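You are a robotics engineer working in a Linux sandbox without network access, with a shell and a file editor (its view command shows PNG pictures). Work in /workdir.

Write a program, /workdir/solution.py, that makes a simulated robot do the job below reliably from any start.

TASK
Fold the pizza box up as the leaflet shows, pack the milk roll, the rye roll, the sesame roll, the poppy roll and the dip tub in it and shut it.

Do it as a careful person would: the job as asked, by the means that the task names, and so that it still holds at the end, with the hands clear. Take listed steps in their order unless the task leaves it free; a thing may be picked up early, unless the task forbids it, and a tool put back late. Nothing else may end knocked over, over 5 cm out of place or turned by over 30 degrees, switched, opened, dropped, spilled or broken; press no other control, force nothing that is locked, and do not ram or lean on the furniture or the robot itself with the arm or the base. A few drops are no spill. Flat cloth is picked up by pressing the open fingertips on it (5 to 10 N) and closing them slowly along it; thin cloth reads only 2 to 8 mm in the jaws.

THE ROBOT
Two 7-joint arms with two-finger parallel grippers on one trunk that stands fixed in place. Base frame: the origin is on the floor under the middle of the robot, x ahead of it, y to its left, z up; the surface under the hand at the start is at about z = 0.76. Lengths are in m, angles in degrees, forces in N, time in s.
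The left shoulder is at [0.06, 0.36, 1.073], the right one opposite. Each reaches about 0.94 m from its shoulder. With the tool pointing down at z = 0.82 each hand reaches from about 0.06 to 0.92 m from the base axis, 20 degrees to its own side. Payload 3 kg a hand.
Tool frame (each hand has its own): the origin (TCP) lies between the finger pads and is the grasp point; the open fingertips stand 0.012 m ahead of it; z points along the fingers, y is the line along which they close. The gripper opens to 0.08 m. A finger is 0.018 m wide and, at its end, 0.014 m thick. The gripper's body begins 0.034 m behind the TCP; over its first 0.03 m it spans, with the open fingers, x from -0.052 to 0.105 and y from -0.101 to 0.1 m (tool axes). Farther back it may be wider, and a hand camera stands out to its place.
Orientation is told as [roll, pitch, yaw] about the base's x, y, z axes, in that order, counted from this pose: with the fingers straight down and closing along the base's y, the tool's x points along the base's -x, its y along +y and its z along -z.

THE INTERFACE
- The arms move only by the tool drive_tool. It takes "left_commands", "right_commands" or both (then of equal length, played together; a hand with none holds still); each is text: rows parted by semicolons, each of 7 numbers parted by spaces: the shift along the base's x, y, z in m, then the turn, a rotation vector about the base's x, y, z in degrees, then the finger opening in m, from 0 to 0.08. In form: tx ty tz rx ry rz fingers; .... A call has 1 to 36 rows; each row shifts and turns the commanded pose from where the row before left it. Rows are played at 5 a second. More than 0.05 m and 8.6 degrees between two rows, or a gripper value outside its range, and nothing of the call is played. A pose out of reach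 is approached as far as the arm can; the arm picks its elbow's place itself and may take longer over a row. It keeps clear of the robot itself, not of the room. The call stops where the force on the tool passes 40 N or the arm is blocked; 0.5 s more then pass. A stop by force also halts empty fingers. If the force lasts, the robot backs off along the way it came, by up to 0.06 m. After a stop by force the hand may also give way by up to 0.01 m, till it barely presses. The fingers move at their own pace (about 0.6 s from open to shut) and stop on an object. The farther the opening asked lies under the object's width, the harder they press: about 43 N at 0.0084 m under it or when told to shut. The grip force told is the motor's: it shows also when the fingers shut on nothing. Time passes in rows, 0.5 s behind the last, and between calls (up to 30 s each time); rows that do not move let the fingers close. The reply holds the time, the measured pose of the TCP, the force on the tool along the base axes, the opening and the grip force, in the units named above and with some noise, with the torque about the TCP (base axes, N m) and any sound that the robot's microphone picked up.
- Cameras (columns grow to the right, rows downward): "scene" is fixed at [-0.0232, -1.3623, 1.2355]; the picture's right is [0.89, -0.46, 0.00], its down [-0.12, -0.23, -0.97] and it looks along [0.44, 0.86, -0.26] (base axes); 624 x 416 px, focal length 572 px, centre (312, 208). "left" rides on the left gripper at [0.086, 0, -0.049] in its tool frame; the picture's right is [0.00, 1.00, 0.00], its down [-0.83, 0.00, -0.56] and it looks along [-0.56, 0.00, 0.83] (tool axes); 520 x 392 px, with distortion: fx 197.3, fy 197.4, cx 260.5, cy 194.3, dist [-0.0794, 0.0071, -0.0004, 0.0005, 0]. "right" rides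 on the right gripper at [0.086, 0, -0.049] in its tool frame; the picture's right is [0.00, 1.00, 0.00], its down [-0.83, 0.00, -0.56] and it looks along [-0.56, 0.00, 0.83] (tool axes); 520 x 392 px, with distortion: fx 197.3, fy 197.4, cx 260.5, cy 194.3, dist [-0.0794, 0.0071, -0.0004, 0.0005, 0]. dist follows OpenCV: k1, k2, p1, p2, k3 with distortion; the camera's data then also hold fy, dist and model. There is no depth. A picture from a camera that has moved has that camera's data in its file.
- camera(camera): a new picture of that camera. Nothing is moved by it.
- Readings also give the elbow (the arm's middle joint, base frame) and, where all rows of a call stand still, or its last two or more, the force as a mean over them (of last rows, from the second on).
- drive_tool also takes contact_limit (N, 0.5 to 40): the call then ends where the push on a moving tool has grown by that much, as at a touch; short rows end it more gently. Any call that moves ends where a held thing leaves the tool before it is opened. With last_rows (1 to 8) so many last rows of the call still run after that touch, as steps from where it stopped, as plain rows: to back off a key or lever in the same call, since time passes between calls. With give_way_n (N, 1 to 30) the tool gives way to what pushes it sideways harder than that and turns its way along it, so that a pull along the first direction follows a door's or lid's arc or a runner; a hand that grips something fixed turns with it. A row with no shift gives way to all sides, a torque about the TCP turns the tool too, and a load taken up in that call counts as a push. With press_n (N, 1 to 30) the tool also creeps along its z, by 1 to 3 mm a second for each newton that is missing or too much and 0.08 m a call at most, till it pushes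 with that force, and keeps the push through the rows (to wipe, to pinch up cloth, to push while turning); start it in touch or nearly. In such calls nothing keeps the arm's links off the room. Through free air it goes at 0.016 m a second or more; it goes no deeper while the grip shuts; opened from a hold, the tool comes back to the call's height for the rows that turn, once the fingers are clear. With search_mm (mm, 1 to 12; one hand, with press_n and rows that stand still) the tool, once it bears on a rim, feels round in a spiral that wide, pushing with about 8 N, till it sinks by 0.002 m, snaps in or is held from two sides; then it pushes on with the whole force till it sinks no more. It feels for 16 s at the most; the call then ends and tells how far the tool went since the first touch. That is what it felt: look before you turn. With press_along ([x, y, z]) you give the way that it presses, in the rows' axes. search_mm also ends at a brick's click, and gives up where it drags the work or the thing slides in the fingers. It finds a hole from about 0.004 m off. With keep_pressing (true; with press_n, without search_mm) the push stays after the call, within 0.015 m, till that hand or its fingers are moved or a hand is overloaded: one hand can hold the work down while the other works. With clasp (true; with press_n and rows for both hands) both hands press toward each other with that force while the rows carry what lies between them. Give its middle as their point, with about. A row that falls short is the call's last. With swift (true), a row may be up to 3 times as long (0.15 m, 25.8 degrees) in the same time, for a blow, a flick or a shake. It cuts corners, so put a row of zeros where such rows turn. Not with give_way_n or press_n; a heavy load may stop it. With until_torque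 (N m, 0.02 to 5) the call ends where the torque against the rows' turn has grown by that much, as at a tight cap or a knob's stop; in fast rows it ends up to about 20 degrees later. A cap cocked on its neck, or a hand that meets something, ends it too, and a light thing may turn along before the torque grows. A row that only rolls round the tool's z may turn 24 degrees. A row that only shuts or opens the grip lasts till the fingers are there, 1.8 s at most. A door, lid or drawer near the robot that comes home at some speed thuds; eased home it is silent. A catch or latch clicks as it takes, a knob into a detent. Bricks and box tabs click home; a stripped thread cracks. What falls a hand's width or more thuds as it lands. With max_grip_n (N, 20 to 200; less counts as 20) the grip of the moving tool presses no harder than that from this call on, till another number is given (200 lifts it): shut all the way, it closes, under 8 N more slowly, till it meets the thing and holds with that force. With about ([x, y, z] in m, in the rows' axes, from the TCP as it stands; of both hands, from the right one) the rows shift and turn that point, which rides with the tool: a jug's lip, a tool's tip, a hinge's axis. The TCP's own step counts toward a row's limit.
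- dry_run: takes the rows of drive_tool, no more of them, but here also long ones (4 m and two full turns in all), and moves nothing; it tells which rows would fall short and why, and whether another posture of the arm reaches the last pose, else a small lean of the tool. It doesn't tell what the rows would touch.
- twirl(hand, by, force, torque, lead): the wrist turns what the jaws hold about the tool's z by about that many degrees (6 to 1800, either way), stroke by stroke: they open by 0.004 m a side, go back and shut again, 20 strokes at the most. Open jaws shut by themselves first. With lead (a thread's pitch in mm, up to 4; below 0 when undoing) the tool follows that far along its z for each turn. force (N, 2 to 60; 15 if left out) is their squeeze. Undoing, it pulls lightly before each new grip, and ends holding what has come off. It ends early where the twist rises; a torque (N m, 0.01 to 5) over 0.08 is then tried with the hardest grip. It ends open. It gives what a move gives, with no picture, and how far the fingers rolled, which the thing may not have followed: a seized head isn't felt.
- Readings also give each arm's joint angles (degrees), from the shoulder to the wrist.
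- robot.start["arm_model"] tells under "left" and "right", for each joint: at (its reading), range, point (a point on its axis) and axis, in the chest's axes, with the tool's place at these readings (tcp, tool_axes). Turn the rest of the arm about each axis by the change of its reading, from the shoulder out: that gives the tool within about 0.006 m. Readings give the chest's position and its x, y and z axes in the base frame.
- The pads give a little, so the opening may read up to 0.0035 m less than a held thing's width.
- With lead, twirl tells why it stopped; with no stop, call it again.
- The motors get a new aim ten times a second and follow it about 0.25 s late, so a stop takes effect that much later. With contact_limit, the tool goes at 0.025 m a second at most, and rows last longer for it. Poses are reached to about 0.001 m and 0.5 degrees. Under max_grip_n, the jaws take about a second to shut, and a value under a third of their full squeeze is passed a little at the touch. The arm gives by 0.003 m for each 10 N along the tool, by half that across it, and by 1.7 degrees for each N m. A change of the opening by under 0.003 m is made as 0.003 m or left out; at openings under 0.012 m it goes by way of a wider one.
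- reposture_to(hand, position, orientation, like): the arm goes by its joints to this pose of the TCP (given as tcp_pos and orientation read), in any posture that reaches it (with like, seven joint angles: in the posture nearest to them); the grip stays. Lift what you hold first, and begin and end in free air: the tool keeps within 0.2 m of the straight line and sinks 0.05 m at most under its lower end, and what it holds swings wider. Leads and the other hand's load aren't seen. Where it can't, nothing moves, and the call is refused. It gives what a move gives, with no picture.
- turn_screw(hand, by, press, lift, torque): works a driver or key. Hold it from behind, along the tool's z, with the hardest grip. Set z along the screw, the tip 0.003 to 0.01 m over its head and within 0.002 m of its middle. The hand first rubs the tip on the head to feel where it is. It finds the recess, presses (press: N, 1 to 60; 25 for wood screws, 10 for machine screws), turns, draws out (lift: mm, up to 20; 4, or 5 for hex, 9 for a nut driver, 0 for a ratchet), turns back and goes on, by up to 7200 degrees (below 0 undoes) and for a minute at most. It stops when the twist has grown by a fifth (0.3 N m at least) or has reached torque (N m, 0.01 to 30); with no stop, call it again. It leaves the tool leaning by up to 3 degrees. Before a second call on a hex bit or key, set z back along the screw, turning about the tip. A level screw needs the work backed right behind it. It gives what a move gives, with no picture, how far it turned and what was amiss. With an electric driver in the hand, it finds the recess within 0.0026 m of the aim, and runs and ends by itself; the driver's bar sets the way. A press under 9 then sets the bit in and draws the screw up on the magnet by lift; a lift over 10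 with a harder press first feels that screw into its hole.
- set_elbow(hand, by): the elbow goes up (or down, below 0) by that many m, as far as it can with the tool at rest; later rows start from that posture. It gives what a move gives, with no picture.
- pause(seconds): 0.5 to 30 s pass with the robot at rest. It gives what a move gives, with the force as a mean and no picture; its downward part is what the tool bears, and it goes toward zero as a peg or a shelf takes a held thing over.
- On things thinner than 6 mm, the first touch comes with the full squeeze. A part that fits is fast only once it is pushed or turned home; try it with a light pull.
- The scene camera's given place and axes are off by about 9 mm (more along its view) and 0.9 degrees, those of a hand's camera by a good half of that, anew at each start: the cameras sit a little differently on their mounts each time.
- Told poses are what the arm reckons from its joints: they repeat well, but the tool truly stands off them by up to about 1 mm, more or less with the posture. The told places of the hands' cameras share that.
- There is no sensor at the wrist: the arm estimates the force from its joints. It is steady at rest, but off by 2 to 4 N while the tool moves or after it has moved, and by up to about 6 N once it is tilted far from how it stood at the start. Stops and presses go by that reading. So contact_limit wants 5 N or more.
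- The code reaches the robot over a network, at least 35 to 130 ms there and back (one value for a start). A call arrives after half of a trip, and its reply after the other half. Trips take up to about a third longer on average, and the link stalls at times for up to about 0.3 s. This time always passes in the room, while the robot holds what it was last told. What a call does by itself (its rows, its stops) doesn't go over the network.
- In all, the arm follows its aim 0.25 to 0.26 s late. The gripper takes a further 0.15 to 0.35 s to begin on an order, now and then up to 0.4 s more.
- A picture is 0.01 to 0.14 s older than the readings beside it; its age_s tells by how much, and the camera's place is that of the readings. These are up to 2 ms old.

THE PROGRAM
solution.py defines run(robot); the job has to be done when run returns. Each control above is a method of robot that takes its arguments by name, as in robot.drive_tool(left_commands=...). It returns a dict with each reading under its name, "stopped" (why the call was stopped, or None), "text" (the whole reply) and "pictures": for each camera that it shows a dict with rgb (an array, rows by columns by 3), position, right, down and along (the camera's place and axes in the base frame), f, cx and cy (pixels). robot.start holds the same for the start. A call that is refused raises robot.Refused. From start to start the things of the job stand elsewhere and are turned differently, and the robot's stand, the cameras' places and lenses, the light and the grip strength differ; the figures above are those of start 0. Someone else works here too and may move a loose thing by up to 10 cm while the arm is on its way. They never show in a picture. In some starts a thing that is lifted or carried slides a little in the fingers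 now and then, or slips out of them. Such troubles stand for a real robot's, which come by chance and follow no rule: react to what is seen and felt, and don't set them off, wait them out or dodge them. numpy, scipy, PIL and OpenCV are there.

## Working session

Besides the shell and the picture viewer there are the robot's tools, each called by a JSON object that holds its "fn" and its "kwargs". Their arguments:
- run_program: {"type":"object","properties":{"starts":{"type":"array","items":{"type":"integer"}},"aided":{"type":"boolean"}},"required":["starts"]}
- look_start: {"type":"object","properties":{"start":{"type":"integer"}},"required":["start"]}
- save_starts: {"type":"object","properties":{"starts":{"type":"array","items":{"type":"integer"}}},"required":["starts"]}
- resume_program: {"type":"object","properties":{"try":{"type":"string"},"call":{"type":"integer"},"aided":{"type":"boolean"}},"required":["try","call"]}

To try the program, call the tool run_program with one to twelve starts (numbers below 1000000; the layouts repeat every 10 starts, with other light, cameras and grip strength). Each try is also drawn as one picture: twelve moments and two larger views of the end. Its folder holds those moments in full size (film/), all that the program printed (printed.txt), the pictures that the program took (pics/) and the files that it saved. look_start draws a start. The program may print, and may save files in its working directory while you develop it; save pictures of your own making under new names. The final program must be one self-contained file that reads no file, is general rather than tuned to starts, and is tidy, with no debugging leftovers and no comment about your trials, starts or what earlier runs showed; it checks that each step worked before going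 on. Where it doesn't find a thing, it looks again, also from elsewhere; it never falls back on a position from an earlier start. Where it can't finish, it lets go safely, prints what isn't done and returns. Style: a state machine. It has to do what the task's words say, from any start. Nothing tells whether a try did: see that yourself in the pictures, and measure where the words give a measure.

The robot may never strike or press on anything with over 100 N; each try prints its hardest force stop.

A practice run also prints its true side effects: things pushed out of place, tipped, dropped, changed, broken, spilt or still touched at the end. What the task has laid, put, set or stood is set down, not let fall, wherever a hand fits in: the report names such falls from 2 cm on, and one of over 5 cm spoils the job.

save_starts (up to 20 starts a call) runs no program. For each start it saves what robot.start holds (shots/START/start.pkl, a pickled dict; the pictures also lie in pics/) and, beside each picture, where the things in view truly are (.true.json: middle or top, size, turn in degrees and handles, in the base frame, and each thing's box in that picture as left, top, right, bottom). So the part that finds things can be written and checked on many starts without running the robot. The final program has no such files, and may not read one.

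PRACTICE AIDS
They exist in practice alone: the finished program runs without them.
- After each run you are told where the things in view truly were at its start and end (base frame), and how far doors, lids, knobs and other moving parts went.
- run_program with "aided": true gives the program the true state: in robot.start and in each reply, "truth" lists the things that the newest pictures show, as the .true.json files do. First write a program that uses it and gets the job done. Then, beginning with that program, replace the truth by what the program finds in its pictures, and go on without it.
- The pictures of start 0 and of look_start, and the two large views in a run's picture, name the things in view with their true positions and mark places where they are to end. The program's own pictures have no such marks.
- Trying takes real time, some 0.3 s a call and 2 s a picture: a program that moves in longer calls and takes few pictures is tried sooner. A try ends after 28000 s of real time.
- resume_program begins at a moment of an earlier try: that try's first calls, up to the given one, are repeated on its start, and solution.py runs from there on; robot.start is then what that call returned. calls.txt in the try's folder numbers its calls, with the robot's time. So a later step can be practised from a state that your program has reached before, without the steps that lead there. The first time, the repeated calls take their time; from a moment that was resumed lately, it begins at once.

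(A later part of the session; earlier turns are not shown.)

{"fn": "run_program", "kwargs": {"starts": [7120,7231,7342,7453,7564,7675,7786,7897,7908,7019]}}

```text
start 7120: the program ran to its end; ended at 855 s after 465 calls; force stops 0; side effects: none; picture: runs/151_start7120/film.png
truly, at the start (base frame, m): pizza box middle [0.604, -0.255, 0.761], turned -178.0 degrees; milk roll middle [0.475, 0.112, 0.782], turned -80.0 degrees; pizza box inside top [0.604, -0.256, 0.763], turned -178.0 degrees; rye roll middle [0.489, 0.03, 0.781], turned -55.0 degrees; sesame roll middle [0.56, 0.127, 0.781], turned -30.0 degrees; poppy roll middle [0.574, 0.044, 0.781], turned -5.0 degrees; dip tub middle [0.669, 0.04, 0.773], turned -88.0 degrees; pizza box right side middle [0.486, -0.258, 0.761], turned to 0.0 degrees (shut 90.0, open 0.0); pizza box right front ear middle [0.482, -0.136, 0.761], turned to -0.0 degrees (shut 90.0, open 0.0); pizza box front wall middle [0.6, -0.131, 0.761], turned to -0.0 degrees (shut 90.0, open 0.0); pizza box right back ear middle [0.49, -0.381, 0.761], turned to 0.0 degrees (shut 90.0, open 0.0); pizza box back wall middle [0.608, -0.378, 0.761], turned to -0.0 degrees (shut 90.0, open 0.0); pizza box wall top middle [0.599, -0.101, 0.761], turned to -0.0 degrees (shut 90.0, open 0.0); pizza box left side middle [0.722, -0.251, 0.761], turned to 0.0 degrees (shut 90.0, open 0.0); pizza box inner wall middle [0.598, -0.072, 0.761], turned to -0.0 degrees (shut 90.0, open 0.0); pizza box left front ear middle [0.718, -0.128, 0.761], turned to -0.0 degrees (shut 90.0, open 0.0)
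truly, at the end (base frame, m): pizza box wall top middle [0.517, -0.06, 0.815], turned to 88.3 degrees (shut 90.0, open 0.0); pizza box lid middle [0.517, -0.161, 0.813], turned to 93.0 degrees (shut 90.0, open 0.0); pizza box lid flap middle [0.517, -0.068, 0.79], turned to 86.8 degrees (shut 90.0, open 0.0); pizza box inner wall middle [0.517, -0.064, 0.789], turned to 91.0 degrees (shut 90.0, open 0.0); pizza box front wall middle [0.517, -0.057, 0.788], turned to 89.5 degrees (shut 90.0, open 0.0); pizza box right lid wing middle [0.431, -0.157, 0.792], turned to 91.4 degrees (shut 90.0, open 0.0); pizza box right side middle [0.426, -0.153, 0.788], turned to 89.9 degrees (shut 90.0, open 0.0); pizza box left lid wing middle [0.604, -0.158, 0.792], turned to 91.5 degrees (shut 90.0, open 0.0); pizza box left side middle [0.609, -0.154, 0.788], turned to 89.9 degrees (shut 90.0, open 0.0); pizza box back wall middle [0.517, -0.251, 0.788], turned to 87.7 degrees (shut 90.0, open 0.0); bread board middle [0.525, 0.078, 0.764], turned -80.0 degrees; pizza box leaflet middle [0.829, 0.158, 0.893], turned -79.0 degrees
truly, parts that move: pizza box right side turns from 90 (shut) to 0 (open) degrees: 0 at the start, 0 to 155.6 on the way, 89.9 at the end; pizza box right front ear turns from 90 (shut) to 0 (open) degrees: -0 at the start, -52.9 to 161.8 on the way, 89.6 at the end; pizza box front wall turns from 90 (shut) to 0 (open) degrees: -0 at the start, -0.2 to 90.5 on the way, 89.5 at the end; pizza box right back ear turns from 90 (shut) to 0 (open) degrees: 0 at the start, -61 to 162.1 on the way, 89.5 at the end; pizza box back wall turns from 90 (shut) to 0 (open) degrees: -0 at the start, -0.9 to 90.5 on the way, 87.7 at the end; pizza box wall top turns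 from 90 (shut) to 0 (open) degrees: -0 at the start, -0 to 97.2 on the way, 88.3 at the end; pizza box left side turns from 90 (shut) to 0 (open) degrees: 0 at the start, -0.1 to 156.4 on the way, 89.9 at the end; pizza box inner wall turns from 90 (shut) to 0 (open) degrees: -0 at the start, -0 to 112.8 on the way, 91 at the end

start 7231: the program ran to its end; ended at 893 s after 472 calls; force stops 0; side effects: none; picture: runs/151_start7231/film.png
truly, at the start (base frame, m): pizza box middle [0.627, -0.153, 0.761], turned 165.0 degrees; milk roll middle [0.487, 0.222, 0.782], turned -90.0 degrees; pizza box inside top [0.627, -0.155, 0.763], turned 165.0 degrees; rye roll middle [0.487, 0.138, 0.781], turned -65.0 degrees; sesame roll middle [0.573, 0.222, 0.781], turned -40.0 degrees; poppy roll middle [0.573, 0.138, 0.781], turned -15.0 degrees; dip tub middle [0.671, 0.11, 0.773], turned -81.0 degrees; pizza box right side middle [0.513, -0.124, 0.761], turned to 0.0 degrees (shut 90.0, open 0.0); pizza box right back ear middle [0.482, -0.242, 0.761], turned to 0.0 degrees (shut 90.0, open 0.0); pizza box back wall middle [0.596, -0.273, 0.761], turned to -0.0 degrees (shut 90.0, open 0.0); bread board middle [0.53, 0.18, 0.764], turned -90.0 degrees; pizza box leaflet middle [0.83, 0.26, 0.893], turned -75.0 degrees; pizza box right front ear middle [0.543, -0.005, 0.761], turned to -0.0 degrees (shut 90.0, open 0.0); pizza box front wall middle [0.658, -0.034, 0.761], turned to -0.0 degrees (shut 90.0, open 0.0); pizza box left side middle [0.741, -0.183, 0.761], turned to 0.0 degrees (shut 90.0, open 0.0); pizza box right lid wing middle [0.461, -0.363, 0.761], turned to 0.0 degrees (shut 90.0, open 0.0)
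truly, at the end (base frame, m): pizza box wall top middle [0.518, -0.011, 0.815], turned to 88.4 degrees (shut 90.0, open 0.0); pizza box lid middle [0.518, -0.111, 0.813], turned to 93.0 degrees (shut 90.0, open 0.0); pizza box lid flap middle [0.518, -0.019, 0.79], turned to 86.7 degrees (shut 90.0, open 0.0); pizza box inner wall middle [0.518, -0.014, 0.789], turned to 90.8 degrees (shut 90.0, open 0.0); pizza box front wall middle [0.518, -0.007, 0.788], turned to 89.5 degrees (shut 90.0, open 0.0); pizza box right lid wing middle [0.432, -0.108, 0.792], turned to 92.2 degrees (shut 90.0, open 0.0); pizza box right side middle [0.427, -0.104, 0.788], turned to 89.8 degrees (shut 90.0, open 0.0); pizza box left side middle [0.61, -0.104, 0.788], turned to 90.1 degrees (shut 90.0, open 0.0); pizza box back wall middle [0.518, -0.202, 0.788], turned to 87.7 degrees (shut 90.0, open 0.0); bread board middle [0.53, 0.18, 0.764], turned -90.0 degrees
truly, parts that move: pizza box right side turns from 90 (shut) to 0 (open) degrees: 0 at the start, 0 to 155.1 on the way, 89.8 at the end; pizza box right back ear turns from 90 (shut) to 0 (open) degrees: 0 at the start, -59.3 to 163.1 on the way, 89.5 at the end; pizza box back wall turns from 90 (shut) to 0 (open) degrees: -0 at the start, -2.1 to 90.5 on the way, 87.7 at the end; pizza box right front ear turns from 90 (shut) to 0 (open) degrees: -0 at the start, -52.8 to 163.3 on the way, 89.6 at the end; pizza box front wall turns from 90 (shut) to 0 (open) degrees: -0 at the start, -0.7 to 90.5 on the way, 89.5 at the end; pizza box left side turns from 90 (shut) to 0 (open) degrees: 0 at the start, -0.1 to 156.4 on the way, 90.1 at the end; pizza box right lid wing turns from 90 (shut) to 0 (open) degrees: 0 at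 the start, 0 to 172 on the way, 92.2 at the end; pizza box wall top turns from 90 (shut) to 0 (open) degrees: -0 at the start, -0 to 97.3 on the way, 88.4 at the end

start 7342: the program ran to its end; ended at 910 s after 473 calls; force stops 0; side effects: none; picture: runs/151_start7342/film.png
truly, at the start (base frame, m): pizza box middle [0.549, -0.22, 0.761], turned -157.0 degrees; milk roll middle [0.437, 0.172, 0.782], turned -90.0 degrees; pizza box inside top [0.55, -0.221, 0.763], turned -157.0 degrees; rye roll middle [0.437, 0.088, 0.781], turned -65.0 degrees; sesame roll middle [0.523, 0.172, 0.781], turned -40.0 degrees; poppy roll middle [0.523, 0.088, 0.781], turned -15.0 degrees; dip tub middle [0.62, 0.086, 0.773], turned -82.0 degrees; pizza box right side middle [0.441, -0.266, 0.761], turned to 0.0 degrees (shut 90.0, open 0.0); pizza box leaflet middle [0.78, 0.21, 0.893], turned -75.0 degrees; pizza box right back ear middle [0.489, -0.379, 0.761], turned to 0.0 degrees (shut 90.0, open 0.0); pizza box back wall middle [0.598, -0.333, 0.761], turned to -0.0 degrees (shut 90.0, open 0.0); pizza box right front ear middle [0.392, -0.154, 0.761], turned to -0.0 degrees (shut 90.0, open 0.0); pizza box front wall middle [0.501, -0.107, 0.761], turned to -0.0 degrees (shut 90.0, open 0.0); pizza box wall top middle [0.489, -0.079, 0.761], turned to -0.0 degrees (shut 90.0, open 0.0); pizza box left side middle [0.658, -0.173, 0.761], turned to 0.0 degrees (shut 90.0, open 0.0); pizza box inner wall middle [0.477, -0.052, 0.761], turned to -0.0 degrees (shut 90.0, open 0.0)
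truly, at the end (base frame, m): pizza box wall top middle [0.512, -0.011, 0.815], turned to 88.3 degrees (shut 90.0, open 0.0); pizza box lid middle [0.508, -0.112, 0.814], turned to 92.6 degrees (shut 90.0, open 0.0); pizza box lid flap middle [0.512, -0.02, 0.792], turned to 87.1 degrees (shut 90.0, open 0.0); pizza box inner wall middle [0.512, -0.015, 0.789], turned to 91.0 degrees (shut 90.0, open 0.0); pizza box front wall middle [0.512, -0.008, 0.788], turned to 89.5 degrees (shut 90.0, open 0.0); pizza box right lid wing middle [0.422, -0.105, 0.793], turned to 92.4 degrees (shut 90.0, open 0.0); pizza box right side middle [0.417, -0.101, 0.788], turned to 89.8 degrees (shut 90.0, open 0.0); pizza box left lid wing middle [0.594, -0.112, 0.793], turned to 91.4 degrees (shut 90.0, open 0.0); pizza box left side middle [0.6, -0.109, 0.788], turned to 89.5 degrees (shut 90.0, open 0.0); pizza box back wall middle [0.504, -0.203, 0.788], turned to 87.6 degrees (shut 90.0, open 0.0); bread board middle [0.48, 0.13, 0.764], turned -90.0 degrees; pizza box leaflet middle [0.78, 0.21, 0.893], turned -75.0 degrees
truly, parts that move: pizza box right side turns from 90 (shut) to 0 (open) degrees: 0 at the start, 0 to 155.2 on the way, 89.8 at the end; pizza box right back ear turns from 90 (shut) to 0 (open) degrees: 0 at the start, -59.4 to 161.5 on the way, 89.5 at the end; pizza box back wall turns from 90 (shut) to 0 (open) degrees: -0 at the start, -0.1 to 90.5 on the way, 87.6 at the end; pizza box right front ear turns from 90 (shut) to 0 (open) degrees: -0 at the start, -52 to 162.5 on the way, 89.6 at the end; pizza box front wall turns from 90 (shut) to 0 (open) degrees: -0 at the start, -0.3 to 90.5 on the way, 89.5 at the end; pizza box wall top turns from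 90 (shut) to 0 (open) degrees: -0 at the start, -0 to 97.6 on the way, 88.3 at the end; pizza box left side turns from 90 (shut) to 0 (open) degrees: 0 at the start, -0.1 to 156.6 on the way, 89.5 at the end; pizza box inner wall turns from 90 (shut) to 0 (open) degrees: -0 at the start, -0 to 115.1 on the way, 91 at the end

start 7453: the program ran to its end; ended at 892 s after 487 calls; force stops 0; side effects: none; picture: runs/151_start7453/film.png
truly, at the start (base frame, m): pizza box middle [0.608, -0.288, 0.761], turned -171.0 degrees; milk roll middle [0.47, 0.145, 0.782], turned -77.0 degrees; pizza box inside top [0.608, -0.29, 0.763], turned -171.0 degrees; rye roll middle [0.488, 0.063, 0.781], turned -52.0 degrees; sesame roll middle [0.554, 0.164, 0.781], turned -27.0 degrees; poppy roll middle [0.572, 0.082, 0.781], turned -2.0 degrees; dip tub middle [0.671, 0.062, 0.773], turned -99.0 degrees; pizza box front wall middle [0.588, -0.166, 0.761], turned to -0.0 degrees (shut 90.0, open 0.0); pizza box wall top middle [0.583, -0.137, 0.761], turned to -0.0 degrees (shut 90.0, open 0.0); pizza box right side middle [0.491, -0.307, 0.761], turned to 0.0 degrees (shut 90.0, open 0.0); pizza box right front ear middle [0.472, -0.186, 0.761], turned to -0.0 degrees (shut 90.0, open 0.0); pizza box inner wall middle [0.579, -0.108, 0.761], turned to -0.0 degrees (shut 90.0, open 0.0); pizza box left side middle [0.725, -0.269, 0.761], turned to 0.0 degrees (shut 90.0, open 0.0); pizza box left front ear middle [0.705, -0.148, 0.761], turned to -0.0 degrees (shut 90.0, open 0.0); pizza box back wall middle [0.628, -0.41, 0.761], turned to -0.0 degrees (shut 90.0, open 0.0); pizza box right back ear middle [0.511, -0.428, 0.761], turned to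 0.0 degrees (shut 90.0, open 0.0)
truly, at the end (base frame, m): pizza box wall top middle [0.517, -0.014, 0.815], turned to 87.9 degrees (shut 90.0, open 0.0); pizza box lid middle [0.518, -0.115, 0.813], turned to 93.2 degrees (shut 90.0, open 0.0); pizza box lid flap middle [0.517, -0.023, 0.79], turned to 86.6 degrees (shut 90.0, open 0.0); pizza box inner wall middle [0.517, -0.018, 0.789], turned to 91.3 degrees (shut 90.0, open 0.0); pizza box front wall middle [0.517, -0.011, 0.788], turned to 89.5 degrees (shut 90.0, open 0.0); pizza box right lid wing middle [0.431, -0.112, 0.792], turned to 91.3 degrees (shut 90.0, open 0.0); pizza box right side middle [0.426, -0.108, 0.788], turned to 89.8 degrees (shut 90.0, open 0.0); pizza box left lid wing middle [0.604, -0.112, 0.792], turned to 91.6 degrees (shut 90.0, open 0.0); pizza box left side middle [0.609, -0.108, 0.788], turned to 89.9 degrees (shut 90.0, open 0.0); pizza box back wall middle [0.518, -0.206, 0.788], turned to 87.7 degrees (shut 90.0, open 0.0); bread board middle [0.521, 0.114, 0.764], turned -77.0 degrees; pizza box leaflet middle [0.83, 0.16, 0.893], turned -75.0 degrees
truly, parts that move: pizza box front wall turns from 90 (shut) to 0 (open) degrees: -0 at the start, -0.5 to 90.5 on the way, 89.5 at the end; pizza box wall top turns from 90 (shut) to 0 (open) degrees: -0 at the start, -0 to 97.4 on the way, 87.9 at the end; pizza box right side turns from 90 (shut) to 0 (open) degrees: 0 at the start, 0 to 155.5 on the way, 89.8 at the end; pizza box right front ear turns from 90 (shut) to 0 (open) degrees: -0 at the start, -52.9 to 161.4 on the way, 89.6 at the end; pizza box inner wall turns from 90 (shut) to 0 (open) degrees: -0 at the start, -0 to 109.4 on the way, 91.3 at the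 end; pizza box left side turns from 90 (shut) to 0 (open) degrees: 0 at the start, -0.1 to 156.7 on the way, 89.9 at the end; pizza box left front ear turns from 90 (shut) to 0 (open) degrees: -0 at the start, -64.3 to 162.3 on the way, 89.6 at the end; pizza box back wall turns from 90 (shut) to 0 (open) degrees: -0 at the start, -1.8 to 90.5 on the way, 87.7 at the end
front_wall: it found no way there; nothing moved

start 7564: the program ran to its end; ended at 891 s after 472 calls; force stops 0; side effects: none; picture: runs/151_start7564/film.png
truly, at the start (base frame, m): pizza box middle [0.563, -0.32, 0.761], turned -164.0 degrees; milk roll middle [0.487, 0.072, 0.782], turned -90.0 degrees; pizza box inside top [0.564, -0.322, 0.763], turned -164.0 degrees; rye roll middle [0.487, -0.012, 0.781], turned -65.0 degrees; sesame roll middle [0.573, 0.072, 0.781], turned -40.0 degrees; poppy roll middle [0.573, -0.012, 0.781], turned -15.0 degrees; dip tub middle [0.666, -0.011, 0.773], turned -77.0 degrees; pizza box leaflet middle [0.83, 0.11, 0.893], turned -75.0 degrees; pizza box right side middle [0.449, -0.352, 0.761], turned to 0.0 degrees (shut 90.0, open 0.0); pizza box front wall middle [0.53, -0.201, 0.761], turned to -0.0 degrees (shut 90.0, open 0.0); pizza box right front ear middle [0.417, -0.234, 0.761], turned to -0.0 degrees (shut 90.0, open 0.0); pizza box wall top middle [0.522, -0.172, 0.761], turned to -0.0 degrees (shut 90.0, open 0.0); pizza box back wall middle [0.596, -0.439, 0.761], turned to -0.0 degrees (shut 90.0, open 0.0); pizza box right back ear middle [0.483, -0.47, 0.761], turned to 0.0 degrees (shut 90.0, open 0.0); pizza box inner wall middle [0.514, -0.144, 0.761], turned to 0.0 degrees (shut 90.0, open 0.0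); pizza box left side middle [0.677, -0.288, 0.761], turned to 0.0 degrees (shut 90.0, open 0.0)
truly, at the end (base frame, m): pizza box wall top middle [0.517, -0.093, 0.815], turned to 88.7 degrees (shut 90.0, open 0.0); pizza box lid middle [0.518, -0.194, 0.813], turned to 93.0 degrees (shut 90.0, open 0.0); pizza box lid flap middle [0.517, -0.102, 0.79], turned to 86.7 degrees (shut 90.0, open 0.0); pizza box inner wall middle [0.517, -0.097, 0.789], turned to 90.6 degrees (shut 90.0, open 0.0); pizza box front wall middle [0.517, -0.09, 0.788], turned to 89.5 degrees (shut 90.0, open 0.0); pizza box right lid wing middle [0.431, -0.191, 0.792], turned to 91.8 degrees (shut 90.0, open 0.0); pizza box right side middle [0.426, -0.187, 0.788], turned to 89.8 degrees (shut 90.0, open 0.0); pizza box left side middle [0.609, -0.187, 0.788], turned to 89.7 degrees (shut 90.0, open 0.0); pizza box back wall middle [0.518, -0.285, 0.788], turned to 87.7 degrees (shut 90.0, open 0.0); bread board middle [0.53, 0.03, 0.764], turned -90.0 degrees; pizza box leaflet middle [0.83, 0.11, 0.893], turned -75.0 degrees
truly, parts that move: pizza box right side turns from 90 (shut) to 0 (open) degrees: 0 at the start, 0 to 155.4 on the way, 89.8 at the end; pizza box front wall turns from 90 (shut) to 0 (open) degrees: -0 at the start, -0.1 to 90.5 on the way, 89.5 at the end; pizza box right front ear turns from 90 (shut) to 0 (open) degrees: -0 at the start, -52.8 to 162.9 on the way, 89.6 at the end; pizza box wall top turns from 90 (shut) to 0 (open) degrees: -0 at the start, -0.1 to 97.2 on the way, 88.7 at the end; pizza box back wall turns from 90 (shut) to 0 (open) degrees: -0 at the start, -0.1 to 90.5 on the way, 87.7 at the end; pizza box right back ear turns from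 90 (shut) to 0 (open) degrees: 0 at the start, -60.3 to 162.5 on the way, 89.5 at the end; pizza box inner wall turns from 90 (shut) to 0 (open) degrees: 0 at the start, -0.1 to 111 on the way, 90.6 at the end; pizza box left side turns from 90 (shut) to 0 (open) degrees: 0 at the start, -0.1 to 156.4 on the way, 89.7 at the end

start 7675: the program ran to its end; ended at 871 s after 468 calls; force stops 0; side effects: none; picture: runs/151_start7675/film.png
truly, at the start (base frame, m): pizza box middle [0.717, -0.247, 0.761], turned -176.0 degrees; milk roll middle [0.582, 0.175, 0.782], turned -87.0 degrees; pizza box inside top [0.717, -0.248, 0.763], turned -176.0 degrees; rye roll middle [0.587, 0.092, 0.781], turned -62.0 degrees; sesame roll middle [0.668, 0.18, 0.781], turned -37.0 degrees; poppy roll middle [0.672, 0.096, 0.781], turned -12.0 degrees; dip tub middle [0.775, 0.09, 0.773], turned -90.0 degrees; pizza box right side middle [0.599, -0.256, 0.761], turned to 0.0 degrees (shut 90.0, open 0.0); pizza box right front ear middle [0.59, -0.133, 0.761], turned to -0.0 degrees (shut 90.0, open 0.0); bread board middle [0.627, 0.136, 0.764], turned -87.0 degrees; pizza box right back ear middle [0.608, -0.378, 0.761], turned to 0.0 degrees (shut 90.0, open 0.0); pizza box front wall middle [0.707, -0.124, 0.761], turned to -0.0 degrees (shut 90.0, open 0.0); pizza box leaflet middle [0.93, 0.21, 0.893], turned -75.0 degrees; pizza box wall top middle [0.705, -0.094, 0.761], turned to -0.0 degrees (shut 90.0, open 0.0); pizza box inner wall middle [0.703, -0.065, 0.761], turned to -0.0 degrees (shut 90.0, open 0.0); pizza box back wall middle [0.726, -0.37, 0.761], turned to -0.0 degrees (shut 90.0, open 0.0)
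truly, at the end (base frame, m): pizza box wall top middle [0.622, -0.011, 0.815], turned to 88.2 degrees (shut 90.0, open 0.0); pizza box lid middle [0.619, -0.111, 0.814], turned to 92.9 degrees (shut 90.0, open 0.0); pizza box lid flap middle [0.621, -0.019, 0.791], turned to 86.9 degrees (shut 90.0, open 0.0); pizza box inner wall middle [0.622, -0.014, 0.789], turned to 91.0 degrees (shut 90.0, open 0.0); pizza box front wall middle [0.622, -0.007, 0.788], turned to 89.5 degrees (shut 90.0, open 0.0); pizza box right lid wing middle [0.532, -0.105, 0.793], turned to 91.4 degrees (shut 90.0, open 0.0); pizza box right side middle [0.527, -0.101, 0.788], turned to 89.8 degrees (shut 90.0, open 0.0); pizza box left side middle [0.71, -0.107, 0.788], turned to 89.9 degrees (shut 90.0, open 0.0); pizza box back wall middle [0.616, -0.202, 0.788], turned to 87.6 degrees (shut 90.0, open 0.0); bread board middle [0.627, 0.136, 0.764], turned -87.0 degrees; pizza box leaflet middle [0.93, 0.21, 0.893], turned -75.0 degrees
truly, parts that move: pizza box right side turns from 90 (shut) to 0 (open) degrees: 0 at the start, 0 to 155.3 on the way, 89.8 at the end; pizza box right front ear turns from 90 (shut) to 0 (open) degrees: -0 at the start, -52.3 to 162 on the way, 89.6 at the end; pizza box right back ear turns from 90 (shut) to 0 (open) degrees: 0 at the start, -59.9 to 163.1 on the way, 89.5 at the end; pizza box front wall turns from 90 (shut) to 0 (open) degrees: -0 at the start, -0.1 to 90.5 on the way, 89.5 at the end; pizza box wall top turns from 90 (shut) to 0 (open) degrees: -0 at the start, -0 to 97.2 on the way, 88.2 at the end; pizza box inner wall turns from 90 (shut) to 0 (open) degrees: -0 at the start, -0 to 112.1 on the way, 91 at the end; pizza box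 back wall turns from 90 (shut) to 0 (open) degrees: -0 at the start, -0.1 to 90.5 on the way, 87.6 at the end; pizza box right lid wing turns from 90 (shut) to 0 (open) degrees: 0 at the start, 0 to 172 on the way, 91.4 at the end

start 7786: the program ran to its end; ended at 890 s after 475 calls; force stops 0; side effects: none; picture: runs/151_start7786/film.png
truly, at the start (base frame, m): pizza box middle [0.552, -0.187, 0.761], turned 150.0 degrees; milk roll middle [0.435, 0.242, 0.782], turned -88.0 degrees; pizza box inside top [0.551, -0.189, 0.763], turned 150.0 degrees; rye roll middle [0.439, 0.158, 0.781], turned -63.0 degrees; sesame roll middle [0.521, 0.246, 0.781], turned -38.0 degrees; poppy roll middle [0.525, 0.162, 0.781], turned -13.0 degrees; dip tub middle [0.625, 0.14, 0.773], turned -90.0 degrees; pizza box leaflet middle [0.78, 0.26, 0.893], turned -75.0 degrees; pizza box left side middle [0.655, -0.246, 0.761], turned to 0.0 degrees (shut 90.0, open 0.0); bread board middle [0.48, 0.202, 0.764], turned -88.0 degrees; pizza box left front ear middle [0.715, -0.139, 0.761], turned to -0.0 degrees (shut 90.0, open 0.0); pizza box front wall middle [0.613, -0.08, 0.761], turned to -0.0 degrees (shut 90.0, open 0.0); pizza box wall top middle [0.628, -0.054, 0.761], turned to -0.0 degrees (shut 90.0, open 0.0); pizza box left back ear middle [0.595, -0.352, 0.761], turned to 0.0 degrees (shut 90.0, open 0.0); pizza box inner wall middle [0.642, -0.028, 0.761], turned to -0.0 degrees (shut 90.0, open 0.0); pizza box back wall middle [0.491, -0.295, 0.761], turned to -0.0 degrees (shut 90.0, open 0.0)
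truly, at the end (base frame, m): pizza box middle [0.507, -0.104, 0.761], turned -180.0 degrees; pizza box wall top middle [0.507, -0.01, 0.815], turned to 88.4 degrees (shut 90.0, open 0.0); pizza box lid middle [0.507, -0.111, 0.814], turned to 92.8 degrees (shut 90.0, open 0.0); pizza box lid flap middle [0.507, -0.018, 0.791], turned to 87.0 degrees (shut 90.0, open 0.0); pizza box inner wall middle [0.507, -0.014, 0.789], turned to 90.8 degrees (shut 90.0, open 0.0); pizza box front wall middle [0.507, -0.007, 0.788], turned to 89.5 degrees (shut 90.0, open 0.0); pizza box right lid wing middle [0.421, -0.107, 0.793], turned to 91.4 degrees (shut 90.0, open 0.0); pizza box right side middle [0.416, -0.104, 0.788], turned to 89.9 degrees (shut 90.0, open 0.0); pizza box left side middle [0.599, -0.103, 0.788], turned to 89.9 degrees (shut 90.0, open 0.0); pizza box back wall middle [0.507, -0.201, 0.788], turned to 87.6 degrees (shut 90.0, open 0.0); bread board middle [0.48, 0.202, 0.764], turned -88.0 degrees; pizza box leaflet middle [0.78, 0.26, 0.893], turned -75.0 degrees
truly, parts that move: pizza box left side turns from 90 (shut) to 0 (open) degrees: 0 at the start, -0.1 to 156.5 on the way, 89.9 at the end; pizza box left front ear turns from 90 (shut) to 0 (open) degrees: -0 at the start, -63.5 to 162.8 on the way, 89.6 at the end; pizza box front wall turns from 90 (shut) to 0 (open) degrees: -0 at the start, -0.2 to 90.5 on the way, 89.5 at the end; pizza box wall top turns from 90 (shut) to 0 (open) degrees: -0 at the start, -0 to 97.4 on the way, 88.4 at the end; pizza box left back ear turns from 90 (shut) to 0 (open) degrees: 0 at the start, -55 to 165.3 on the way, 89.5 at the end; pizza box inner wall turns from 90 (shut) to 0 (open) degrees: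 -0 at the start, -0 to 109.5 on the way, 90.8 at the end; pizza box back wall turns from 90 (shut) to 0 (open) degrees: -0 at the start, -1.6 to 90.5 on the way, 87.6 at the end; pizza box right side turns from 90 (shut) to 0 (open) degrees: 0 at the start, 0 to 155.7 on the way, 89.9 at the end

start 7897: the program ran to its end; ended at 883 s after 472 calls; force stops 0; side effects: none; picture: runs/151_start7897/film.png
truly, at the start (base frame, m): pizza box middle [0.586, -0.151, 0.761], turned -171.0 degrees; milk roll middle [0.487, 0.222, 0.782], turned -90.0 degrees; pizza box inside top [0.587, -0.153, 0.763], turned -171.0 degrees; rye roll middle [0.487, 0.138, 0.781], turned -65.0 degrees; sesame roll middle [0.573, 0.222, 0.781], turned -40.0 degrees; poppy roll middle [0.573, 0.138, 0.781], turned -15.0 degrees; dip tub middle [0.667, 0.129, 0.773], turned -85.0 degrees; bread board middle [0.53, 0.18, 0.764], turned -90.0 degrees; pizza box back wall middle [0.606, -0.273, 0.761], turned to -0.0 degrees (shut 90.0, open 0.0); pizza box leaflet middle [0.819, 0.258, 0.893], turned -80.0 degrees; pizza box left side middle [0.703, -0.132, 0.761], turned to 0.0 degrees (shut 90.0, open 0.0); pizza box inner wall middle [0.556, 0.029, 0.761], turned to -0.0 degrees (shut 90.0, open 0.0); pizza box left back ear middle [0.723, -0.253, 0.761], turned to 0.0 degrees (shut 90.0, open 0.0); pizza box right side middle [0.47, -0.17, 0.761], turned to 0.0 degrees (shut 90.0, open 0.0); pizza box right back ear middle [0.49, -0.291, 0.761], turned to 0.0 degrees (shut 90.0, open 0.0); pizza box wall top middle [0.561, 0.0, 0.761], turned to -0.0 degrees (shut 90.0, open 0.0)
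truly, at the end (base frame, m): pizza box wall top middle [0.514, -0.01, 0.815], turned to 88.3 degrees (shut 90.0, open 0.0); pizza box lid middle [0.514, -0.11, 0.814], turned to 92.6 degrees (shut 90.0, open 0.0); pizza box lid flap middle [0.514, -0.018, 0.792], turned to 87.2 degrees (shut 90.0, open 0.0); pizza box inner wall middle [0.514, -0.013, 0.789], turned to 90.9 degrees (shut 90.0, open 0.0); pizza box front wall middle [0.514, -0.006, 0.788], turned to 89.5 degrees (shut 90.0, open 0.0); pizza box right lid wing middle [0.428, -0.107, 0.793], turned to 92.0 degrees (shut 90.0, open 0.0); pizza box left lid wing middle [0.601, -0.107, 0.793], turned to 91.6 degrees (shut 90.0, open 0.0); pizza box right side middle [0.423, -0.103, 0.788], turned to 89.6 degrees (shut 90.0, open 0.0); pizza box left side middle [0.606, -0.103, 0.788], turned to 90.1 degrees (shut 90.0, open 0.0); pizza box back wall middle [0.514, -0.201, 0.788], turned to 87.6 degrees (shut 90.0, open 0.0); bread board middle [0.53, 0.18, 0.764], turned -90.0 degrees
truly, parts that move: pizza box back wall turns from 90 (shut) to 0 (open) degrees: -0 at the start, -0.1 to 90.5 on the way, 87.6 at the end; pizza box left side turns from 90 (shut) to 0 (open) degrees: 0 at the start, -0.1 to 156.5 on the way, 90.1 at the end; pizza box inner wall turns from 90 (shut) to 0 (open) degrees: -0 at the start, -0 to 113.4 on the way, 90.9 at the end; pizza box left back ear turns from 90 (shut) to 0 (open) degrees: 0 at the start, -55.4 to 163.6 on the way, 89.5 at the end; pizza box right side turns from 90 (shut) to 0 (open) degrees: 0 at the start, 0 to 155.3 on the way, 89.6 at the end; pizza box right back ear turns from 90 (shut) to 0 (open) degrees: 0 at the start, -59.7 to 163.2 on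 the way, 89.5 at the end; pizza box wall top turns from 90 (shut) to 0 (open) degrees: -0 at the start, -0 to 97.2 on the way, 88.3 at the end; pizza box front wall turns from 90 (shut) to 0 (open) degrees: -0 at the start, -0.2 to 90.5 on the way, 89.5 at the end

start 7908: the program ran to its end; ended at 1029 s after 593 calls; force stops 0; side effects: none; picture: runs/151_start7908/film.png
truly, at the start (base frame, m): pizza box middle [0.614, -0.148, 0.761], turned -175.0 degrees; milk roll middle [0.479, 0.215, 0.782], turned -83.0 degrees; pizza box inside top [0.614, -0.15, 0.763], turned -175.0 degrees; rye roll middle [0.49, 0.132, 0.781], turned -58.0 degrees; sesame roll middle [0.564, 0.226, 0.781], turned -33.0 degrees; poppy roll middle [0.575, 0.143, 0.781], turned -8.0 degrees; dip tub middle [0.668, 0.147, 0.773], turned -91.0 degrees; pizza box right front ear middle [0.486, -0.036, 0.761], turned to -0.0 degrees (shut 90.0, open 0.0); pizza box right side middle [0.496, -0.158, 0.761], turned to 0.0 degrees (shut 90.0, open 0.0); pizza box front wall middle [0.603, -0.025, 0.761], turned to -0.0 degrees (shut 90.0, open 0.0); pizza box wall top middle [0.601, 0.004, 0.761], turned to -0.0 degrees (shut 90.0, open 0.0); pizza box inner wall middle [0.599, 0.034, 0.761], turned to -0.0 degrees (shut 90.0, open 0.0); bread board middle [0.527, 0.179, 0.764], turned -83.0 degrees; pizza box right back ear middle [0.506, -0.28, 0.761], turned to 0.0 degrees (shut 90.0, open 0.0); pizza box back wall middle [0.624, -0.271, 0.761], turned to -0.0 degrees (shut 90.0, open 0.0); pizza box left front ear middle [0.721, -0.017, 0.761], turned to -0.0 degrees (shut 90.0, open 0.0)
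truly, at the end (base frame, m): pizza box middle [0.511, -0.107, 0.761], turned -180.0 degrees; milk roll middle [0.457, -0.139, 0.777], turned 1.0 degrees; pizza box inside top [0.511, -0.108, 0.763], turned -180.0 degrees; rye roll middle [0.538, -0.165, 0.776], turned -91.0 degrees; sesame roll middle [0.565, -0.079, 0.776], turned -2.0 degrees; poppy roll middle [0.481, -0.055, 0.776], turned -90.0 degrees; dip tub middle [0.593, 0.022, 0.773], turned 26.0 degrees; pizza box lid flap middle [0.512, -0.428, 0.874], turned to 49.4 degrees (shut 90.0, open 0.0); pizza box lid middle [0.512, -0.336, 0.818], turned to -1.5 degrees (shut 90.0, open 0.0); pizza box right lid wing middle [0.425, -0.332, 0.839], turned to 92.3 degrees (shut 90.0, open 0.0); pizza box left lid wing middle [0.598, -0.331, 0.839], turned to 92.1 degrees (shut 90.0, open 0.0); pizza box left side middle [0.602, -0.106, 0.788], turned to 90.3 degrees (shut 90.0, open 0.0); pizza box wall top middle [0.51, -0.013, 0.815], turned to 88.7 degrees (shut 90.0, open 0.0); pizza box back wall middle [0.511, -0.228, 0.772], turned to 23.9 degrees (shut 90.0, open 0.0); pizza box inner wall middle [0.51, -0.017, 0.789], turned to 90.6 degrees (shut 90.0, open 0.0); pizza box front wall middle [0.51, -0.01, 0.788], turned to 89.5 degrees (shut 90.0, open 0.0)
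truly, parts that move: pizza box right front ear turns from 90 (shut) to 0 (open) degrees: -0 at the start, -53.3 to 162.4 on the way, 89.6 at the end; pizza box right side turns from 90 (shut) to 0 (open) degrees: 0 at the start, 0 to 155.5 on the way, 89.9 at the end; pizza box front wall turns from 90 (shut) to 0 (open) degrees: -0 at the start, -0.5 to 90.5 on the way, 89.5 at the end; pizza box wall top turns from 90 (shut) to 0 (open) degrees: -0 at the start, -0 to 97 on the way, 88.7 at the end; pizza box inner wall turns from 90 (shut) to 0 (open) degrees: -0 at the start, -0 to 115.2 on the way, 90.6 at the end; pizza box right back ear turns from 90 (shut) to 0 (open) degrees: 0 at the start, -60.5 to 162.4 on the way, 87.4 at the end; pizza box back wall turns from 90 (shut) to 0 (open) degrees: -0 at the start, -2.2 to 25 on the way, 23.9 at the end; pizza box left front ear turns from 90 (shut) to 0 (open) degrees: -0 at the start, -64.3 to 163 on the way, 89.6 at the end
find_good: the dip tub is not seen
find_good: the dip tub is not seen
find_good: the dip tub is not seen
find_good: the dip tub is not seen
find_good: the dip tub is not seen
find_good: the dip tub is not seen
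find_good: the dip tub is not seen
find_good: the dip tub is not seen
Not done: packing the dip tub, shutting the box

start 7019: the program ran to its end; ended at 880 s after 472 calls; force stops 0; side effects: none; picture: runs/151_start7019/film.png
truly, at the start (base frame, m): pizza box middle [0.676, -0.15, 0.761], turned -165.0 degrees; milk roll middle [0.584, 0.204, 0.782], turned -92.0 degrees; pizza box inside top [0.676, -0.152, 0.763], turned -165.0 degrees; rye roll middle [0.581, 0.12, 0.781], turned -67.0 degrees; sesame roll middle [0.67, 0.201, 0.781], turned -42.0 degrees; poppy roll middle [0.667, 0.117, 0.781], turned -17.0 degrees; dip tub middle [0.766, 0.131, 0.773], turned -91.0 degrees; pizza box right side middle [0.562, -0.182, 0.761], turned to 0.0 degrees (shut 90.0, open 0.0); pizza box front wall middle [0.643, -0.032, 0.761], turned to -0.0 degrees (shut 90.0, open 0.0); pizza box right front ear middle [0.529, -0.064, 0.761], turned to -0.0 degrees (shut 90.0, open 0.0); pizza box back wall middle [0.708, -0.269, 0.761], turned to -0.0 degrees (shut 90.0, open 0.0); pizza box right back ear middle [0.594, -0.3, 0.761], turned to 0.0 degrees (shut 90.0, open 0.0); pizza box wall top middle [0.635, -0.003, 0.761], turned to -0.0 degrees (shut 90.0, open 0.0); pizza box left side middle [0.79, -0.119, 0.761], turned to 0.0 degrees (shut 90.0, open 0.0); pizza box inner wall middle [0.627, 0.026, 0.761], turned to -0.0 degrees (shut 90.0, open 0.0); pizza box left front ear middle [0.757, -0.001, 0.761], turned to -0.0 degrees (shut 90.0, open 0.0)
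truly, at the end (base frame, m): pizza box wall top middle [0.619, -0.009, 0.815], turned to 87.8 degrees (shut 90.0, open 0.0); pizza box lid middle [0.618, -0.109, 0.813], turned to 93.4 degrees (shut 90.0, open 0.0); pizza box lid flap middle [0.619, -0.017, 0.789], turned to 86.4 degrees (shut 90.0, open 0.0); pizza box inner wall middle [0.619, -0.013, 0.789], turned to 91.5 degrees (shut 90.0, open 0.0); pizza box front wall middle [0.619, -0.006, 0.788], turned to 89.5 degrees (shut 90.0, open 0.0); pizza box right lid wing middle [0.532, -0.106, 0.792], turned to 91.9 degrees (shut 90.0, open 0.0); pizza box right side middle [0.527, -0.102, 0.788], turned to 89.6 degrees (shut 90.0, open 0.0); pizza box left lid wing middle [0.705, -0.107, 0.792], turned to 92.2 degrees (shut 90.0, open 0.0); pizza box left side middle [0.71, -0.103, 0.788], turned to 89.8 degrees (shut 90.0, open 0.0); pizza box back wall middle [0.618, -0.2, 0.788], turned to 87.7 degrees (shut 90.0, open 0.0); bread board middle [0.626, 0.161, 0.764], turned -92.0 degrees
truly, parts that move: pizza box right side turns from 90 (shut) to 0 (open) degrees: 0 at the start, 0 to 155.2 on the way, 89.6 at the end; pizza box front wall turns from 90 (shut) to 0 (open) degrees: -0 at the start, -0.6 to 90.5 on the way, 89.5 at the end; pizza box right front ear turns from 90 (shut) to 0 (open) degrees: -0 at the start, -52.6 to 162 on the way, 89.6 at the end; pizza box back wall turns from 90 (shut) to 0 (open) degrees: -0 at the start, -0.1 to 90.5 on the way, 87.7 at the end; pizza box right back ear turns from 90 (shut) to 0 (open) degrees: 0 at the start, -59.6 to 162.2 on the way, 89.5 at the end; pizza box wall top turns from 90 (shut) to 0 (open) degrees: -0 at the start, -0 to 97.4 on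 the way, 87.8 at the end; pizza box left side turns from 90 (shut) to 0 (open) degrees: 0 at the start, -0.1 to 156.4 on the way, 89.8 at the end; pizza box inner wall turns from 90 (shut) to 0 (open) degrees: -0 at the start, -0 to 109.2 on the way, 91.5 at the end
```

```bash
cd /workdir; ls runs/151_start7908/pics | grep png | tail -75 | tr '\n' ' '; echo; sed -n 420,475p runs/151_start7908/calls.txt | tr '\n' ';'; cat cat.py
```

```text
401_left.png 404_left.png 430_left.png 435_left.png 438_left.png 441_left.png 475_left.png 481_left.png 484_left.png 487_left.png 497_left.png 501_left.png 506_left.png 509_left.png 512_left.png 514_left.png 516_left.png 518_left.png 520_left.png 524_left.png 525_right.png 528_left.png 530_left.png 532_left.png 534_left.png 536_left.png 538_left.png 542_left.png 543_right.png 546_left.png 548_left.png 551_left.png 553_left.png 555_left.png 557_left.png 561_left.png 562_right.png 565_left.png 567_left.png 569_left.png 571_left.png 573_left.png 575_left.png 579_left.png 580_right.png 583_left.png 585_left.png 587_left.png 589_left.png 592_left.png 594_left.png 598_left.png 599_right.png 602_left.png 604_left.png 606_left.png 608_left.png 610_left.png 612_left.png 616_left.png 617_right.png 620_left.png 622_left.png 624_left.png 626_left.png 628_left.png 630_left.png 635_left.png 636_right.png 639_left.png 641_left.png 643_left.png 645_left.png 647_left.png 649_left.png 
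420 812.6 s pause;421 813.7 s pause;422 815.1 s drive_tool;423 816.1 s drive_tool;424 816.3 s camera;425 819.3 s drive_tool;426 821.2 s drive_tool;427 823.6 s drive_tool;428 825.0 s drive_tool;429 825.1 s camera;430 826.1 s drive_tool;431 829.3 s drive_tool;432 829.4 s camera;433 830.5 s drive_tool;434 831.5 s drive_tool;435 831.7 s camera;436 833.4 s drive_tool;437 835.4 s drive_tool;438 836.5 s pause;439 837.6 s pause;440 838.8 s pause;441 839.9 s pause;442 841.0 s pause;443 842.6 s drive_tool;444 843.7 s drive_tool;445 843.8 s camera;446 845.5 s drive_tool;447 847.7 s drive_tool;448 850.3 s drive_tool;449 850.5 s camera;450 853.0 s drive_tool;451 854.8 s drive_tool;452 857.2 s drive_tool;453 859.9 s drive_tool;454 860.0 s camera;455 860.9 s drive_tool;456 862.0 s drive_tool;457 862.1 s camera;458 865.4 s drive_tool;459 865.5 s camera;460 867.3 s drive_tool;461 867.4 s camera;462 869.6 s drive_tool;463 869.7 s camera;464 872.0 s drive_tool;465 872.2 s camera;466 874.1 s drive_tool;467 874.3 s camera;468 877.6 s drive_tool;469 878.5 s reposture_to;470 879.4 s reposture_to;471 879.5 s camera;472 879.6 s camera;473 882.3 s drive_tool;474 883.7 s drive_tool;475 883.8 s camera;import sys,glob,cv2,numpy as np
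# cat.py RUN name[:x0,y0,x1,y1] ... -> tmp/v.png
d=sorted(glob.glob('/workdir/runs/%s*'%sys.argv[1]))[-1]; ims=[]
for a in sys.argv[2:]:
    n,*c=a.split(':'); f=(glob.glob(d+'/pics/'+n+'*.png')+glob.glob(d+'/'+n+'*.png'))[0]; im=cv2.imread(f)
    if c: x0,y0,x1,y1=map(int,c[0].split(',')); im=im[y0:y1,x0:x1]
    ims.append(cv2.resize(im,None,fx=392/im.shape[0],fy=392/im.shape[0],interpolation=cv2.INTER_CUBIC)[:392])
rows=[np.hstack(ims[i:i+3]) for i in range(0,len(ims),3)]; W=max(r.shape[1] for r in rows)
cv2.imwrite('/workdir/tmp/v.png',np.vstack([np.pad(r,((0,0),(0,W-r.shape[1]),(0,0))) for r in rows]))
```

```bash
cd /workdir && python cat.py 151_start7908 484_left 487_left 497_left 501_left 506_left 509_left 512_left 514_left 516_left 518_left 520_left 524_left
```

```text
(no output)
```

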